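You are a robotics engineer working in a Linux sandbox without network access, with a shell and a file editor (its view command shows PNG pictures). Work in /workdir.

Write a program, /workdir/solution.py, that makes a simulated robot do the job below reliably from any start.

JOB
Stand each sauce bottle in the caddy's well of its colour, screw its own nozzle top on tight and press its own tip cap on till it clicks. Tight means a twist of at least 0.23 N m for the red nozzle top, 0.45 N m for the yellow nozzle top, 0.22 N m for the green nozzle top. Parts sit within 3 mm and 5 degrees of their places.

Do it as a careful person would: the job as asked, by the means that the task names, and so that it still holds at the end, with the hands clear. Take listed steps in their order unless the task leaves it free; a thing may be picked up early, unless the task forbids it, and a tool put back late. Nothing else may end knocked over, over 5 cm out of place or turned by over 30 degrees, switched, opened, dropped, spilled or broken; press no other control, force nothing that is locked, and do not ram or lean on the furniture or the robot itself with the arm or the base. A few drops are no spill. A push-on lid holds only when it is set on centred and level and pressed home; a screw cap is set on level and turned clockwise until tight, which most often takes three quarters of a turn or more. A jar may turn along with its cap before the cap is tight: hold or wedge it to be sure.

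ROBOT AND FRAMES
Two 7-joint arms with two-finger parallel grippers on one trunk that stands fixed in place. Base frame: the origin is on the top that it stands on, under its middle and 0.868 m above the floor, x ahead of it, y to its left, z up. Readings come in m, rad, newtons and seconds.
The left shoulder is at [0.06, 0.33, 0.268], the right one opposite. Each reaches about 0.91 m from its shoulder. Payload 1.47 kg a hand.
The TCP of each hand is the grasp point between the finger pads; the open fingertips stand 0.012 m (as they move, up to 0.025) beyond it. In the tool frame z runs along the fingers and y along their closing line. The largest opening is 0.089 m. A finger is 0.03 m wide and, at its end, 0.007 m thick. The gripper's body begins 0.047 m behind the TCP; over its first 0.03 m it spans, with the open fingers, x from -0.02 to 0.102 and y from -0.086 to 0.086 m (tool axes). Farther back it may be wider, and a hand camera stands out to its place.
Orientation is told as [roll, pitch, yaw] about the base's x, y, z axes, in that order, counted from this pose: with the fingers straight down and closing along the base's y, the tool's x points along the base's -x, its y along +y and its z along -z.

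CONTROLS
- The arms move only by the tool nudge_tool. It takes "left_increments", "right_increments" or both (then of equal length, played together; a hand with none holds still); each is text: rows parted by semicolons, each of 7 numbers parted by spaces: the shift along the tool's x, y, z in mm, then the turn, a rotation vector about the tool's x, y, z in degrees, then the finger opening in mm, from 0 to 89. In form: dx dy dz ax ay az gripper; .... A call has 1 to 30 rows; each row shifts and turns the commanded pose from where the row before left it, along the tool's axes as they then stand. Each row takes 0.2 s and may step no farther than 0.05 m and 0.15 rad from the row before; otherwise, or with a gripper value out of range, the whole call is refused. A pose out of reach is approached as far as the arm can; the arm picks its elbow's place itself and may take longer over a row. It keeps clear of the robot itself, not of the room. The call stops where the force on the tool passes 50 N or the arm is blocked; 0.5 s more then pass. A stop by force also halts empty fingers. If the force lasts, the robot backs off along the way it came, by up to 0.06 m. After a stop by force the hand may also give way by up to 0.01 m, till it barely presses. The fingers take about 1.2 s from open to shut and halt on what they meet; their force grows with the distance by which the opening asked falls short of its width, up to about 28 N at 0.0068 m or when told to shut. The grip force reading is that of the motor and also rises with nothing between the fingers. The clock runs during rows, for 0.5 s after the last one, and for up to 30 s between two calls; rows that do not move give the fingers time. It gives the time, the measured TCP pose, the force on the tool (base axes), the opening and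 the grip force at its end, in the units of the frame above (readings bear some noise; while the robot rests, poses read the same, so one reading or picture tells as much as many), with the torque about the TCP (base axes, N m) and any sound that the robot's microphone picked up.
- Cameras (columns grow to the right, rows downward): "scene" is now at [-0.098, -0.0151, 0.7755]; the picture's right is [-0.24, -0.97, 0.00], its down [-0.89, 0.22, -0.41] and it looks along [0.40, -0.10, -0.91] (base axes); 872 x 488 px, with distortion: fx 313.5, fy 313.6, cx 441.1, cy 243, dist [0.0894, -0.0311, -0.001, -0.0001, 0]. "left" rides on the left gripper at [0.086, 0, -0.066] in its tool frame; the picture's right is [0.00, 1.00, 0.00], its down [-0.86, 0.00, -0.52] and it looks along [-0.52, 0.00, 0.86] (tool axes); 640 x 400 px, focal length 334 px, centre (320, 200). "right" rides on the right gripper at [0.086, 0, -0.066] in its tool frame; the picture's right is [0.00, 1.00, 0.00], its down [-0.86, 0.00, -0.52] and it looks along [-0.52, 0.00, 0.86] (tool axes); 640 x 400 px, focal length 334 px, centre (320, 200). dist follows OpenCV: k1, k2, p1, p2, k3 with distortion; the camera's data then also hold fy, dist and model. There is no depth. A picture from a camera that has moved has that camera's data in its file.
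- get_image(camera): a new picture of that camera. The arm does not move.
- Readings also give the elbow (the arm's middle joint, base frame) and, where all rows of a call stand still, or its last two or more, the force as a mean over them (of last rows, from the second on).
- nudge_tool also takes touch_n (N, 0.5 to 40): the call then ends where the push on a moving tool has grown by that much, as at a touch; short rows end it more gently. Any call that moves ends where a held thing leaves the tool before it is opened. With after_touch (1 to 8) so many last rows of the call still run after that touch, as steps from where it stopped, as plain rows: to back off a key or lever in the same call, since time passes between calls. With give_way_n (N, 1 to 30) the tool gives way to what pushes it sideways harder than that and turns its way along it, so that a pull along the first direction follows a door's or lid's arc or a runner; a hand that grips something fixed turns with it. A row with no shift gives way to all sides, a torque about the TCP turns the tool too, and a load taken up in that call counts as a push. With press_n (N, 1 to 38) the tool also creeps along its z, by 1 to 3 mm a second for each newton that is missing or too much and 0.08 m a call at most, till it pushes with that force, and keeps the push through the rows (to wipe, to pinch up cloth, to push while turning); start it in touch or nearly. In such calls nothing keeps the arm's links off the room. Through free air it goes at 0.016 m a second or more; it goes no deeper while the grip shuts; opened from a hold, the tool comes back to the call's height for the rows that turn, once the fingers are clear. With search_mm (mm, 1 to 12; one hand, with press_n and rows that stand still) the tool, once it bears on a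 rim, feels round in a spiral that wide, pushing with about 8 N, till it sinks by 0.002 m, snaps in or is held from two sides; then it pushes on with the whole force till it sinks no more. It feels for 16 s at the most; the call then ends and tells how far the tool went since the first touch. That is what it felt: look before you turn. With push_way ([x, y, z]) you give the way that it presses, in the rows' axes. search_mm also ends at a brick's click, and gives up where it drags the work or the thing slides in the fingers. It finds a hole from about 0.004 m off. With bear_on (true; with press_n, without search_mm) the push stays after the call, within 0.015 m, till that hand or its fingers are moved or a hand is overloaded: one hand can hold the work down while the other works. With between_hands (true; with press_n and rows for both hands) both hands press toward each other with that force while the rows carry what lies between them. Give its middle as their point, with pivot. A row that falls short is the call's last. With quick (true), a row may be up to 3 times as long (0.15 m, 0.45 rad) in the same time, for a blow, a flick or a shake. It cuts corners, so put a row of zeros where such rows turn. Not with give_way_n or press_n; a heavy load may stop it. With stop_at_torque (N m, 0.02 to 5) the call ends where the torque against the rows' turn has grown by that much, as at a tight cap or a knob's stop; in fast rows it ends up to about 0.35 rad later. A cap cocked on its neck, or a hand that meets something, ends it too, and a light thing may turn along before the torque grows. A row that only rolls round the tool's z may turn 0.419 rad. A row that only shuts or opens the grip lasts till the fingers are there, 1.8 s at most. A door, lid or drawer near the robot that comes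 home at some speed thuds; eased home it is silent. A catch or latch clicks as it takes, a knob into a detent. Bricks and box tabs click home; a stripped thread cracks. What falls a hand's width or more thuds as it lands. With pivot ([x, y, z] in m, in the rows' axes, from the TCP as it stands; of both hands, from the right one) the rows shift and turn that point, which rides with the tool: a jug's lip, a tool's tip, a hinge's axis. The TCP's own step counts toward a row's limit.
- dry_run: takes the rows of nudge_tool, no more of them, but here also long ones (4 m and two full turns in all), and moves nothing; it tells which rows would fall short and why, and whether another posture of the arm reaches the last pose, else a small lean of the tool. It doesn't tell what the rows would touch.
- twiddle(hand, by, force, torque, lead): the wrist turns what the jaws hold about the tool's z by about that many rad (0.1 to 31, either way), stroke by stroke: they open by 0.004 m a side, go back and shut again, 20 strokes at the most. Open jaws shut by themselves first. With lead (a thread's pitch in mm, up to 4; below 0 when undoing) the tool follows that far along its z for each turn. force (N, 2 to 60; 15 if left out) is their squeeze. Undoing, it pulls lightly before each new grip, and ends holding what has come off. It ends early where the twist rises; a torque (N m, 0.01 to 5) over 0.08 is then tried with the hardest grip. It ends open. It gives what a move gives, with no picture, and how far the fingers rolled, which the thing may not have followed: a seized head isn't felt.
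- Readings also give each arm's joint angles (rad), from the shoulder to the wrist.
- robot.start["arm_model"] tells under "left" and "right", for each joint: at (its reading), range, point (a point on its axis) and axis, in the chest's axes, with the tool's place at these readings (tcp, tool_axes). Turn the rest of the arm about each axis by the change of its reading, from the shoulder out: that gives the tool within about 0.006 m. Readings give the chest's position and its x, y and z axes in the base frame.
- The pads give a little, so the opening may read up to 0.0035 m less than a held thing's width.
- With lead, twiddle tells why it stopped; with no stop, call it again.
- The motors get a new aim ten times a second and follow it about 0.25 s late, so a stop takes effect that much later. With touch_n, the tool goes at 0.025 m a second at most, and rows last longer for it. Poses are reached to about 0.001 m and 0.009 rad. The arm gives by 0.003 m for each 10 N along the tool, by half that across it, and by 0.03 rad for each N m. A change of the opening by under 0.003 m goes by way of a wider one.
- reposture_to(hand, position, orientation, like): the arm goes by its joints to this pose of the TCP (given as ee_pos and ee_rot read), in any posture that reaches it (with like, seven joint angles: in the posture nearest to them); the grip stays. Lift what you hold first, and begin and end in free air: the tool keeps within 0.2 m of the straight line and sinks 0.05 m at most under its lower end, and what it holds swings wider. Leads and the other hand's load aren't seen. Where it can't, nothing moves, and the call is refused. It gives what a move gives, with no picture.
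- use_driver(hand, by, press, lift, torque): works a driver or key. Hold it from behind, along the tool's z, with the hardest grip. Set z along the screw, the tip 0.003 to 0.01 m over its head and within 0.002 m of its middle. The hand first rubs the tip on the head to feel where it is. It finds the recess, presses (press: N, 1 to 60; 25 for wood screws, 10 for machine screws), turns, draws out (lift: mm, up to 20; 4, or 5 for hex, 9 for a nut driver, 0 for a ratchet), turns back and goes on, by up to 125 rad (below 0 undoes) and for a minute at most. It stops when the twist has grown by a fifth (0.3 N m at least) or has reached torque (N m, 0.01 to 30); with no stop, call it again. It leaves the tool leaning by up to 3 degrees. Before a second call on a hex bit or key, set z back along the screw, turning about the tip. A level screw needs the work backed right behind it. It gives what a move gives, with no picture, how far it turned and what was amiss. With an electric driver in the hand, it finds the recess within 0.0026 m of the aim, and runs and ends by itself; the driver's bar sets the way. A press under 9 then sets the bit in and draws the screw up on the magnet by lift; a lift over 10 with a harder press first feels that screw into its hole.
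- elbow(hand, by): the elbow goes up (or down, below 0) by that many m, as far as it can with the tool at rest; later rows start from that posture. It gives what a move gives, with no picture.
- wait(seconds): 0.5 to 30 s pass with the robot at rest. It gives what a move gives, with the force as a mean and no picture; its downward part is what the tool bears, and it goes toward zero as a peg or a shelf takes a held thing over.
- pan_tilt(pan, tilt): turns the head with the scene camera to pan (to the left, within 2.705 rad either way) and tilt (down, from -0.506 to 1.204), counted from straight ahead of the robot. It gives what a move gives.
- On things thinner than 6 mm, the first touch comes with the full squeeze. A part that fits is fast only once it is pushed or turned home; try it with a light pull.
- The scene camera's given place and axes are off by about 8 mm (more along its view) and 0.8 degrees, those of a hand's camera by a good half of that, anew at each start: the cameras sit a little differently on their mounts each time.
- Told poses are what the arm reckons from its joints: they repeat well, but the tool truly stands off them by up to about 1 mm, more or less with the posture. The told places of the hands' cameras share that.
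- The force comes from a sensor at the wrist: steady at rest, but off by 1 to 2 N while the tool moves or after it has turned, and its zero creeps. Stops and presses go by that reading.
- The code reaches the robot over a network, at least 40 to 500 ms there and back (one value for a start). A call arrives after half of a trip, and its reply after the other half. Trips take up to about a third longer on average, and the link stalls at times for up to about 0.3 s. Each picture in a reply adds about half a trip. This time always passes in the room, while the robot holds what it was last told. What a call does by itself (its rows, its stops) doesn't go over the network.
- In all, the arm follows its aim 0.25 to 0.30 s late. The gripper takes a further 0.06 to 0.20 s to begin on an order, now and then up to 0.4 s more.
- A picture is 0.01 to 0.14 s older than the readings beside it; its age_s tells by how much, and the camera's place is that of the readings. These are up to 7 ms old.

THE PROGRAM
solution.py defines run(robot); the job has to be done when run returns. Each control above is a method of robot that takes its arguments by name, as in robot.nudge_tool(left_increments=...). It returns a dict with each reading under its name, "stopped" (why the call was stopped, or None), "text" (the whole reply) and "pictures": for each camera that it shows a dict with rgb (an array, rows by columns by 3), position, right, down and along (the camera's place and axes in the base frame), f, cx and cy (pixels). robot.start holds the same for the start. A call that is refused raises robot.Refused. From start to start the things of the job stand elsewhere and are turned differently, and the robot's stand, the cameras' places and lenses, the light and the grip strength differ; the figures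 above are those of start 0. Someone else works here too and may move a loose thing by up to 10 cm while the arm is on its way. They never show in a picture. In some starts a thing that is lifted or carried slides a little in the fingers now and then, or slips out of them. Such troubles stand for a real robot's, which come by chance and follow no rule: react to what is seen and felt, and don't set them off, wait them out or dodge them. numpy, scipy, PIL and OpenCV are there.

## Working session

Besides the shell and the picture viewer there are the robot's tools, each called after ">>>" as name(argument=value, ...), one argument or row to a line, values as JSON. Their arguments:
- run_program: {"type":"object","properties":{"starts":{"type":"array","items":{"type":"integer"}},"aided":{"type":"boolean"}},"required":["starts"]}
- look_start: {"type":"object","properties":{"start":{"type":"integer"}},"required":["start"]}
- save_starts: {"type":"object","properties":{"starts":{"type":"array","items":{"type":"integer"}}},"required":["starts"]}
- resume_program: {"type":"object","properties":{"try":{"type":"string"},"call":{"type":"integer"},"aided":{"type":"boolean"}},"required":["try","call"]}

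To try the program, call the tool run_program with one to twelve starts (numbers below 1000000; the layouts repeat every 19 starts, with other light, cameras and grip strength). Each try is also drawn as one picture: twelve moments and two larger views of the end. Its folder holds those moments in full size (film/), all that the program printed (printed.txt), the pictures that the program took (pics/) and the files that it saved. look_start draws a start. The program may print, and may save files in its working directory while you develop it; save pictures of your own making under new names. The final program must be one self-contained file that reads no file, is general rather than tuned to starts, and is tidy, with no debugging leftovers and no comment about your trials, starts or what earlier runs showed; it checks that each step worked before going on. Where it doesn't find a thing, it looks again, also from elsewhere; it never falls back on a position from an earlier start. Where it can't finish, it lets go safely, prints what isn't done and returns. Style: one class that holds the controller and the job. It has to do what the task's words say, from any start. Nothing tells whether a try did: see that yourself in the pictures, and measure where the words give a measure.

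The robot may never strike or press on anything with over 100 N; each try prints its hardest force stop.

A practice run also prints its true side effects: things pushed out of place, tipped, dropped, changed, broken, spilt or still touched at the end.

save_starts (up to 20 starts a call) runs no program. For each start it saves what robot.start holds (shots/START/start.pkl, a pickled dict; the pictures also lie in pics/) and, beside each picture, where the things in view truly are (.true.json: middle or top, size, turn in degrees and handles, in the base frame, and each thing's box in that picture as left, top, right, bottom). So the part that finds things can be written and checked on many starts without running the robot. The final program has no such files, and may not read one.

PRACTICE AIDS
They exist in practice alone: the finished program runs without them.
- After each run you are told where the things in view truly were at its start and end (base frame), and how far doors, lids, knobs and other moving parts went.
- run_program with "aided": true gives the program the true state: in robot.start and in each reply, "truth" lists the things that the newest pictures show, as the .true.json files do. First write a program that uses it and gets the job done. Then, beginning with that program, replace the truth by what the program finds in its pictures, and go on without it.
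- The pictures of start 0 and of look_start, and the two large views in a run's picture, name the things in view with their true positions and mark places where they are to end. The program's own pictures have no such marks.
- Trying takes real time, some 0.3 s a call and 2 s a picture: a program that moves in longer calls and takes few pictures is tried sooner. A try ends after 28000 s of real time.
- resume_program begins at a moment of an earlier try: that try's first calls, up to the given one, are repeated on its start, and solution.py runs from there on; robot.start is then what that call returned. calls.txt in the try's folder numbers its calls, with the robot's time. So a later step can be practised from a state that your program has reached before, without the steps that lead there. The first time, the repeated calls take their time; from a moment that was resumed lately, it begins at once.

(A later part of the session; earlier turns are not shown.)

View /workdir/work/m.png

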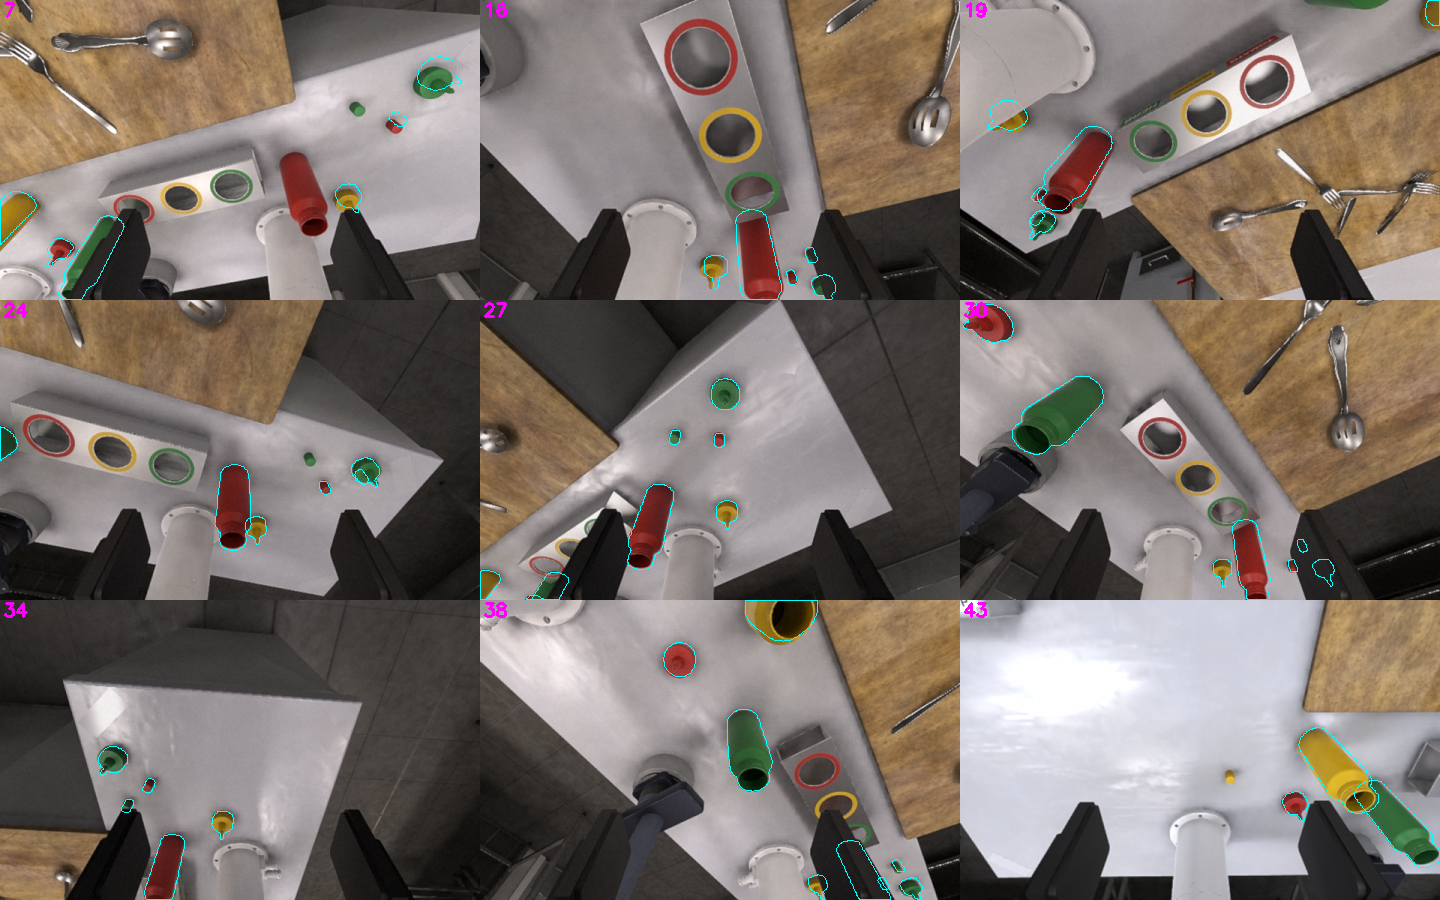

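```bash
cd /workdir && wc -l src/job.py && sed -n 1,420p src/job.py
```

```text
1306 src/job.py
"""Stands each sauce bottle in its well, screws its nozzle top on and presses its tip cap on."""
from types import SimpleNamespace as Record

import cv2
import numpy as np
from scipy.ndimage import distance_transform_edt, map_coordinates
from scipy.optimize import differential_evolution
from scipy.sparse.csgraph import dijkstra
from scipy.spatial.distance import cdist
from scipy.spatial.transform import Rotation

# The job. Lengths are in metres, except in the tables marked mm.
TIGHT = {"red": 0.23, "yellow": 0.45, "green": 0.22}
NAMES = {"bottle": "sauce bottle", "top": "nozzle top", "cap": "tip cap"}
OUTLINES = {  # (radius, height) in mm from the foot up; all parts are turned shapes
    "bottle": [(24.5, 0), (26, 2), (26, 115), (17.8, 127), (17.8, 145)],
    "top": [(21.2, 0), (21, 16.7), (20.6, 17.9), (8.8, 17.9), (6.4, 34), (3.7, 34), (3.7, 45), (2.4, 50)],
    "cap": [(8, 0), (8, 20.2)]}
RIMS = {"bottle": (1,), "top": (0, 1, 4), "cap": (0, 1)}  # the corners of each outline that show as edges
PINCH = {"bottle": 0.100, "top": 0.009, "cap": 0.010}  # where the pads go, above the foot
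SEAT = {"bottle": 0.007, "top": 0.137, "cap": 0.171}  # height of each foot once it is home
THREAD_START = 0.145  # height of a top's foot when it sits loose on the neck
THREAD_PITCH = 0.003
CADDY_HEIGHT = 0.052
CADDY_RIM = np.array([0.047, 0.040])  # how far it reaches past its wells, along and across
RING_RADIUS, RING_HALF_WIDTH = 0.0316, 0.003
BOARD_HEIGHT = 0.045  # with the cutlery on it
TRANSIT_HEIGHT = 0.165  # on its way the hand stays above anything that stands on the table

# Colours: hue range in degrees, least saturation, and the weights that measure their strength.
COLOURS = {"red": (-18, 18, 0.35, (1, -0.5, -0.5)),
           "yellow": (38.5, 62, 0.55, (0.5, 0.5, -1)),
           "green": (90, 165, 0.22, (-0.5, 1, -0.5))}
EDGE_LOSS = 0.5  # pixels by which blur shrinks a coloured outline
DOUBT = 0.06
FLOOR = 0.02
SHAPE_CELL, SHAPE_MARGIN = 0.0005, 0.03
MAP_CORNER, MAP_CELL, MAP_SIZE = np.array([-0.2, -1.0]), 0.002, (500, 1000)

# The robot, as capsules (ends and radius in mm): its camera pole in the base frame, and the links
# of the right arm from its shoulder with all joints at zero. The left arm is their mirror image.
POLE = [((0, 0, 0), (0, 0, 30), 50), ((0, 0, 100), (-157, 0, 720), 20), ((-90, 0, 85), (50, 0, 85), 30)]
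LINKS = [
    [((0, 0, -268), (0, 0, -120), 52)],
    [((0, 0, -110), (0, 0, 0), 48), ((0, -5, 0), (0, 30, 0), 52)],
    [((0, 75, 0), (0, 75, 110), 48), ((0, 70, 115), (0, 0, 125), 48), ((0, 0, 120), (0, 0, 190), 48)],
    [((0, 0, 190), (52, 15, 293), 47), ((52, 15, 293), (52, -60, 293), 48)],
    [((52, -65, 293), (-25, -55, 380), 38), ((-25, -50, 385), (-25, 0, 390), 42)],
    [((-25, 0, 390), (-25, 0, 500), 40), ((-25, 0, 500), (-25, -55, 560), 33),
     ((-25, -60, 560), (-25, -60, 635), 37)],
    [((-25, 0, 635), (-101, 0, 630), 43), ((-101, 0, 620), (-101, 0, 710), 40)]]
PALM = [((0, -27, -72), (0, 27, -72), 25), ((0, -14, -108), (0, 14, -108), 37),
        ((0, -24, -150), (0, 24, -150), 42), ((-38, 0, -82), (-38, 0, -102), 17),
        ((93, -5, -76), (93, 5, -76), 21), ((72, 0, -93), (50, 0, -110), 14)]
FULL_OPENING = 0.089
YAWS = np.linspace(-np.pi, np.pi, 24, endpoint=False)
LEANS = (0, -0.6, -0.4, -0.2, 0.2, 0.4, 0.6, 0.8, 1.0)
EASY = 2.8  # the highest effort of a way down that still counts as easy
HANDS = ("left", "right")
UP = np.array([0.0, 0.0, 1.0])
DOWNWARD = np.diag([-1.0, 1.0, -1.0])


def pose(position, rotation):
    """Homogeneous transform(s) from position(s) and rotation matrix or matrices."""
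    out = np.zeros(np.broadcast_shapes(np.shape(position)[:-1], np.shape(rotation)[:-2]) + (4, 4))
    out[..., :3, :3], out[..., :3, 3], out[..., 3, 3] = rotation, position, 1
    return out


def shifted(poses, by):
    return pose(poses[..., :3, 3] + by, poses[..., :3, :3])


def moved(poses, points):
    return points @ np.swapaxes(poses[..., :3, :3], -1, -2) + poses[..., None, :3, 3]


def spin(vector):
    return Rotation.from_rotvec(vector).as_matrix()


def facing(yaw, lean=0.0):
    """Tool orientation(s) with a level closing line; a positive lean raises the hand's camera."""
    return Rotation.from_euler("ZY", np.stack(np.broadcast_arrays(yaw, lean), -1)).as_matrix() @ DOWNWARD


def bearing(vector):
    return np.arctan2(vector[..., 1], vector[..., 0])


def wrapped(angle):
    return (angle + np.pi) % (2 * np.pi) - np.pi


def length(vectors):
    return np.linalg.norm(vectors, axis=-1)


def balls_of(capsules):
    """Fills capsules (mm) with balls: rows of x, y, z and radius (m)."""
    return np.vstack([np.linspace((*a, r), (*b, r), 2 + int(length(np.subtract(a, b)) / r / 0.9))
                      for a, b, r in capsules]) / 1000


def fingertip(opening):
    """How far the fingertips stand beyond the TCP."""
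    return np.interp(opening, [0.017, 0.043, 0.052, 0.07, FULL_OPENING], [0.025, 0.0236, 0.0223, 0.0183, 0.012])


def adjust(residuals, spreads, scales):
    """Robust least squares for small corrections. Spreads say how large each may be expected to be;
    one round is run for each of the scales, beyond which a residual counts as an outlier."""
    spreads = np.asarray(spreads, float)
    x = np.zeros(len(spreads))
    for scale in scales:
        values = residuals(x)
        slopes = np.stack([residuals(x + step) - values for step in np.diag(spreads * 0.02)], 1) / 0.02
        weighted = slopes.T / (1 + (values / scale) ** 2) ** 2 / 4
        x -= spreads * np.linalg.solve(weighted @ slopes + np.eye(len(x)), weighted @ values + x / spreads)
    return x


class SauceBottleJob:
    """Controller and job. A step that goes wrong raises RuntimeError and is then tried anew."""

    def __init__(self, robot):
        self.robot = robot
        self.now = robot.start
        self.random = np.random.default_rng(0)
        self.arms = {hand: self.model_arm(hand) for hand in HANDS}
        self.shapes = {kind: self.model_shape(kind) for kind in OUTLINES}
        self.opening = dict.fromkeys(HANDS, FULL_OPENING)
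        self.load = dict.fromkeys(HANDS)
        self.mounts = {}  # measured corrections of the cameras' told places
        # A part's stage goes from "loose" over "held" and "set" to "home".
        self.parts = {(kind, colour): Record(kind=kind, colour=colour, stage="loose", foot=None, axis=UP,
                                             error=1.0, score=0.0, sure=False)
                      for colour in COLOURS for kind in OUTLINES}
        self.clicked = False
        self.wells = {}
        self.board = np.zeros(MAP_SIZE, bool)
        self.board_distance = np.ones(MAP_SIZE)
        self.main, self.helper = "right", "left"

    # ---------------------------------------------------------------- readings and kinematics

    def tool(self, hand):
        return pose(self.now[hand + "_ee_pos"],
                    Rotation.from_euler("xyz", self.now[hand + "_ee_rot"]).as_matrix() @ DOWNWARD)

    def joints(self, hand):
        return np.array(self.now[hand + "_joint angles"], float)

    def width(self, hand):
        return self.now[hand + "_width"]

    def model_arm(self, hand):
        model = self.now["arm_model"][hand]
        chest = pose(self.now["chest position"], np.transpose(self.now["chest axes"]))
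        points = moved(chest, np.array(model["point"]))
        axes = np.array(model["axis"]) @ chest[:3, :3].T
        axes /= length(axes)[:, None]
        twists = np.zeros((7, 4, 4))
        twists[:, :3, :3] = np.cross(np.eye(3), axes[:, None])
        twists[:, :3, 3] = np.cross(points, axes)
        limits = np.array(model["range"], float)
        limits[5] = np.clip(limits[5], -1.5, 2.2)  # farther, the hand folds onto the forearm
        arm = Record(at=np.array(model["at"]), points=points, axes=axes, twists=twists, limits=limits,
                     shoulder=points[0], side=np.sign(points[0, 1]),
                     tool=chest @ pose(model["tcp"], np.transpose(model["tool_axes"])))
        arm.balls = [balls_of(link) * (1, -arm.side, 1, 1) for link in LINKS]
        for balls, frame in zip(arm.balls, self.frames(arm, np.zeros((1, 7)))[0]):
            balls[:, :3] = moved(np.linalg.inv(frame), balls[:, :3] + arm.shoulder)
        return arm

    @staticmethod
    def frames(arm, q):
        """For each posture, how the base and the seven links have moved from the model's posture."""
        angles = (q - arm.at)[..., None, None]
        turns = np.eye(4) + np.sin(angles) * arm.twists + (1 - np.cos(angles)) * (arm.twists @ arm.twists)
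        frames = [np.tile(np.eye(4), (len(q), 1, 1))]
        for joint in range(7):
            frames.append(frames[-1] @ turns[:, joint])
        return np.stack(frames, 1)

    def tool_at(self, hand, q):
        arm = self.arms[hand]
        return self.frames(arm, np.atleast_2d(q))[:, 7] @ arm.tool

    def solve(self, hand, goals, q, rounds, ease=0):
        """Inverse kinematics from the postures q on; the first `ease` rounds also shun joint limits."""
        arm = self.arms[hand]
        low, high = arm.limits.T
        for count in range(rounds):
            frames = self.frames(arm, q)
            tools = frames[:, 7] @ arm.tool
            axes = (frames[:, :7, :3, :3] @ arm.axes[..., None])[..., 0]
            points = moved(frames[:, :7], arm.points[:, None])[:, :, 0]
            turn = Rotation.from_matrix(goals[:, :3, :3] @ tools[:, :3, :3].transpose(0, 2, 1)).as_rotvec()
            error = np.hstack([goals[:, :3, 3] - tools[:, :3, 3], 0.3 * turn])
            slopes = np.dstack([np.cross(axes, tools[:, None, :3, 3] - points), 0.3 * axes])
            push = (np.clip(q, low + 0.4, high - 0.4) - q) * (count < ease) * (0, 1, 0, 2, 0, 1, 0)
            rest = error - (push[:, None] @ slopes)[:, 0]
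            gram = slopes.transpose(0, 2, 1) @ slopes + 1e-4 * np.eye(6)
            step = push + (slopes @ np.linalg.solve(gram, rest[..., None]))[..., 0]
            q = q + step / np.maximum(1, np.abs(step).max(1) / 0.4)[:, None]
            q[:, 1::2] = np.clip(q[:, 1::2], low[1::2], high[1::2])
        return q, length(error) < 0.001

    # ---------------------------------------------------------------- clearance

    def hand_balls(self, opening, load=None):
        """The gripper, and what it carries, in the tool frame."""
        half, tip = 500 * opening, 1000 * fingertip(opening)
        capsules = list(PALM)
        for side in (-1, 1):
            for out, back, reach, radius in ((4, 6, 10, 5.5), (5, 17, 10, 6), (6, 29, 9, 7), (9, 44, 7, 9),
                                             (18, 60, 4, 12), (30, 75, 4, 13)):
                capsules.append(((-reach, side * (half + out), tip - back),
                                 (reach, side * (half + out), tip - back), radius))
        if load:
            shape = self.shapes[load.part.kind]
            ends = [1000 * (load.foot + h * load.axis) for h in (shape.radius, shape.height - shape.radius)]
            capsules.append((*ends, 1000 * shape.radius))
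        return balls_of(capsules)

    def body(self, hand, q, gripper):
        """Centres (for each posture), radii and link numbers of the balls that stand for an arm."""
        arm = self.arms[hand]
        frames = self.frames(arm, q)
        frames[:, 7] = frames[:, 7] @ arm.tool
        groups = arm.balls + [gripper]
        centres = np.hstack([moved(frames[:, link], balls[:, :3]) for link, balls in enumerate(groups)])
        return centres, np.vstack(groups)[:, 3], np.repeat(np.arange(8), [len(balls) for balls in groups])

    def clearance(self, hand, q, gripper, floor=0.0, skip=(), other=None):
        """The least gap between the arm and anything else for each posture; negative if there is none.
        `other` is a posture to assume for the other arm."""
        if len(q) > 200:
            return np.hstack([self.clearance(hand, some, gripper, floor, skip, other)
                              for some in np.array_split(q, 1 + len(q) // 200)])
        centres, radii, links = self.body(hand, q, gripper)
        mate = HANDS[hand == "left"]
        mate_q = self.joints(mate) if other is None else other
        mate_centres, mate_radii, _ = self.body(mate, mate_q[None], self.hand_balls(self.width(mate)))
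        fixed = np.vstack([np.c_[mate_centres[0], mate_radii], balls_of(POLE)])
        root = links <= 2
        root_centres, root_radii = centres[:, root], radii[root]
        centres, radii, links = centres[:, links >= 2], radii[links >= 2], links[links >= 2]
        radii = radii + np.where(links == 7, 0, 0.008)

        gaps = (cdist(centres.reshape(-1, 3), fixed[:, :3]) - fixed[:, 3]).min(1).reshape(len(q), -1) - 0.004
        far = centres[:, links >= 5]
        squares = (far ** 2).sum(2)[..., None] + (root_centres ** 2).sum(2)[:, None]
        own = np.sqrt(np.maximum(squares - 2 * far @ root_centres.transpose(0, 2, 1), 0)) - root_radii
        gaps[:, links >= 5] = np.minimum(gaps[:, links >= 5], own.min(2))
        for part in self.parts.values():
            if part.foot is not None and not any(part is skipped for skipped in skip):
                shape = self.shapes[part.kind]
                offsets = centres - part.foot - part.axis * shape.height / 2
                along = offsets @ part.axis
                across = length(offsets - along[..., None] * part.axis)
                beyond = np.maximum([across - shape.radius, np.abs(along) - shape.height / 2], 0)
                gaps = np.minimum(gaps, np.hypot(*beyond) - min(part.error, 0.01))
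        for distance, height in ((self.caddy_distance(centres), CADDY_HEIGHT),
                                 (self.on_map(self.board_distance, centres), BOARD_HEIGHT)):
            gaps = np.minimum(gaps, np.hypot(distance, np.maximum(centres[..., 2] - height, 0)))
        gaps = (gaps - radii).min(1)

        lowest = np.where(links == 7, floor, max(floor - 0.02, 0.02)) + radii
        astray = (centres[..., 2] < lowest) | (np.abs(centres[..., 0] - 0.13) > 0.52)
        return np.where(astray.any(1), -1, gaps)

    def caddy_distance(self, points):
        if len(self.wells) < len(COLOURS):
            return np.ones(points.shape[:-1])
        wells = np.array(list(self.wells.values()))
        sides = np.linalg.svd(wells - wells.mean(0))[2]
        reach = np.abs((wells - wells.mean(0)) @ sides.T).max(0) + CADDY_RIM
        return length(np.maximum(np.abs((points[..., :2] - wells.mean(0)) @ sides.T) - reach, 0))

    @staticmethod
    def on_map(grid, points):
        cells = np.clip((points[..., :2] - MAP_CORNER) / MAP_CELL + 0.5, 0, np.subtract(MAP_SIZE, 1)).astype(int)
        return grid[cells[..., 0], cells[..., 1]]

    # ---------------------------------------------------------------- planning

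    def hovering(self, goals, gripper, level):
        """The goals raised until the hand and its load are above the given level."""
        lowest = (moved(goals, gripper[:, :3])[..., 2] - gripper[:, 3]).min(-1)
        return shifted(goals, np.maximum(level - lowest, 0)[..., None] * UP)

    def descents(self, hand, goals, opening, level=TRANSIT_HEIGHT + 0.02, skip=(), other=None, swing=0.0):
        """Ways to go straight down to any of the goals from above the level, the best first.
        With `swing`, the hand must be free to turn that far clockwise at the goal."""
        arm, here = self.arms[hand], self.joints(hand)
        low, high = arm.limits.T
        seeds = 6
        goals = np.repeat(goals, seeds, 0)
        q = np.tile([0, -0.2, 0, 2.1, 0, 1.2, 0], (len(goals), 1)).astype(float)
        q[:, 0] = bearing(goals[:, :3, 3] - arm.shoulder) * arm.axes[0, 2]
        noise = self.random.normal(size=q.shape) * (0.8, 0.4, 0.8, 0.3, 1.3, 0.6, 1.5)
        noise[0::seeds] = 0
        q += noise
        q[1::seeds] = here
        q, reached = self.solve(hand, goals, q, 40, ease=30)
        q[:, 0::2] = wrapped(q[:, 0::2])
        goals, path = goals[reached], q[reached][:, None]
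        if not len(goals):
            return []

        gripper, loaded = self.hand_balls(opening), self.hand_balls(opening, self.load[hand])
        hovers = self.hovering(goals, loaded, level)
        valid = np.ones(len(goals), bool)
        for share in (0.15, 0.3, 0.5, 0.75, 1):
            q, reached = self.solve(hand, goals + share * (hovers - goals), path[:, -1], 6)
            valid &= reached
            path = np.hstack([path, q[:, None]])
        clockwise = np.eye(7)[6] * np.sign(arm.axes[6] @ arm.tool[:3, 2])
        path = np.hstack([path[:, :1] + clockwise * turn for turn in np.arange(swing, 0, -0.2)] + [path])
        slack = np.minimum(path - low, high - path).min(1)
        valid &= slack.min(1) > 0.04
        goals, hovers, path, slack = goals[valid], hovers[valid], path[valid], slack[valid]
        if not len(goals):
            return []

        gaps = self.clearance(hand, path.reshape(-1, 7), gripper, 0, skip, other).reshape(len(path), -1).min(1)
        gaps = np.minimum(gaps, self.clearance(hand, path[:, -1], loaded, TRANSIT_HEIGHT, (), other))
        # Effort grows with tight gaps, joints near their limits, a twisted arm and fast-turning joints.
        efforts = (0.03 / np.clip(gaps + 0.004, 0.004, 0.04)
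                   + 4 * (np.maximum(0.35 - slack, 0) * (1, 1, 1, 2, 1, 1, 1)).sum(1)
                   + 0.15 * (path[:, -1, [2, 4]] ** 2).sum(1)
                   + 0.4 * np.abs(path[:, -1] - path[:, -6])[:, 0::2].sum(1))
        costs = efforts + 0.25 * length((path[:, -1] - here) * (1, 1, 1, 1, 1, 1, 0.6))
        return [Record(goal=goals[i], hover=hovers[i], q=path[i, -1], low_q=path[i, -6], effort=efforts[i], cost=costs[i])
                for i in np.argsort(costs) if gaps[i] > 0.001]

    def route(self, hand, goal):
        """Postures that lead to the goal posture along straight lines in joint space, or None."""
        start, load = self.joints(hand), self.load[hand]
        gripper = self.hand_balls(self.width(hand), load)
        ends = np.array([start, goal])
        needed = min(0.02, 0.7 * self.clearance(hand, ends, gripper).min() - 0.002)

        def allowed(q):
            free = self.clearance(hand, q, gripper, TRANSIT_HEIGHT) > needed
            if load:
                heights = self.tool_at(hand, np.vstack([ends, q]))[:, 2, :3] @ load.axis
                free &= np.arccos(heights[2:].clip(-1, 1)) < np.arccos(heights[:2].min().clip(-1, 1)) + 0.6
            return free

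        def open_between(a, b):
            return allowed(np.linspace(a, b, 3 + int(np.abs(b - a) @ (25, 25, 20, 20, 12, 12, 6)))).all()

        if open_between(start, goal):
            return [goal]
        nodes = np.linspace(start, goal, 500)
        nodes += self.random.normal(size=nodes.shape) * self.random.uniform(0.05, 0.6, (len(nodes), 1))
        nodes = np.clip(nodes, *(self.arms[hand].limits + (0.1, -0.1)).T)
        nodes = np.vstack([ends, self.random.permutation(nodes[allowed(nodes)])[:150]])
        weights = cdist(nodes, nodes) + 0.3
        weights[0, 1] = weights[1, 0] = np.inf
        passed = set()
        for _ in range(400):
            following = dijkstra(weights, indices=1, return_predecessors=True)[1]
            if following[0] < 0:
                break
            path = [0]
            while path[-1] != 1:
                path.append(following[path[-1]])
            for a, b in zip(path, path[1:]):
                if (a, b) not in passed and not open_between(nodes[a], nodes[b]):
                    weights[a, b] = weights[b, a] = np.inf
                    break
                passed.add((a, b))
            else:
                return list(nodes[path[1:]])
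        return None

    # ---------------------------------------------------------------- moves

    def command(self, control, **arguments):
        """Calls a control, keeps its readings, and returns why it stopped early, if it did."""
        try:
            self.now = getattr(self.robot, control)(**arguments)
        except self.robot.Refused as refusal:
            raise RuntimeError(f"{control} was refused: {refusal}") from None
        sounds = self.now["text"].partition("heard:")[2]
        self.clicked |= "snap" in sounds or "click" in sounds
        for hand, load in self.load.items():
            if load and self.width(hand) < 1.2 * self.shapes[load.part.kind].radius:
                self.load[hand], load.part.stage = None, "loose"
                raise RuntimeError(f"the {self.name(load.part)} slipped out")
        return self.now["stopped"]

    def nudge(self, hand, steps, **options):
        """Plays steps. Each is a shift (m) and a turn (rad) in the tool frame, or just a new opening."""
        rows = []
        for step in steps:
            if np.isscalar(step):
                self.opening[hand], step = step, np.zeros(6)
            values = np.r_[np.multiply(step[:3], 1000), np.degrees(step[3:]), 1000 * self.opening[hand]]
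            rows.append(" ".join(f"{value:.3f}" for value in values))
        for first in range(0, len(rows), 30):
            stopped = self.command("nudge_tool", **{hand + "_increments": "; ".join(rows[first:first + 30])}, **options)
            if stopped:
                return stopped
        return None

    def grip(self, hand, opening):
        if opening != self.opening[hand]:
            self.nudge(hand, [opening])

    def glide(self, hand, goal, step=0.03, touch=None):
        """Goes straight to a pose. With `touch` (N) it ends at a touch, and tells whether it did."""
        here = self.tool(hand)
        shift = (goal[:3, 3] - here[:3, 3]) @ here[:3, :3]
        turn = Rotation.from_matrix(here[:3, :3].T @ goal[:3, :3]).as_rotvec()
```

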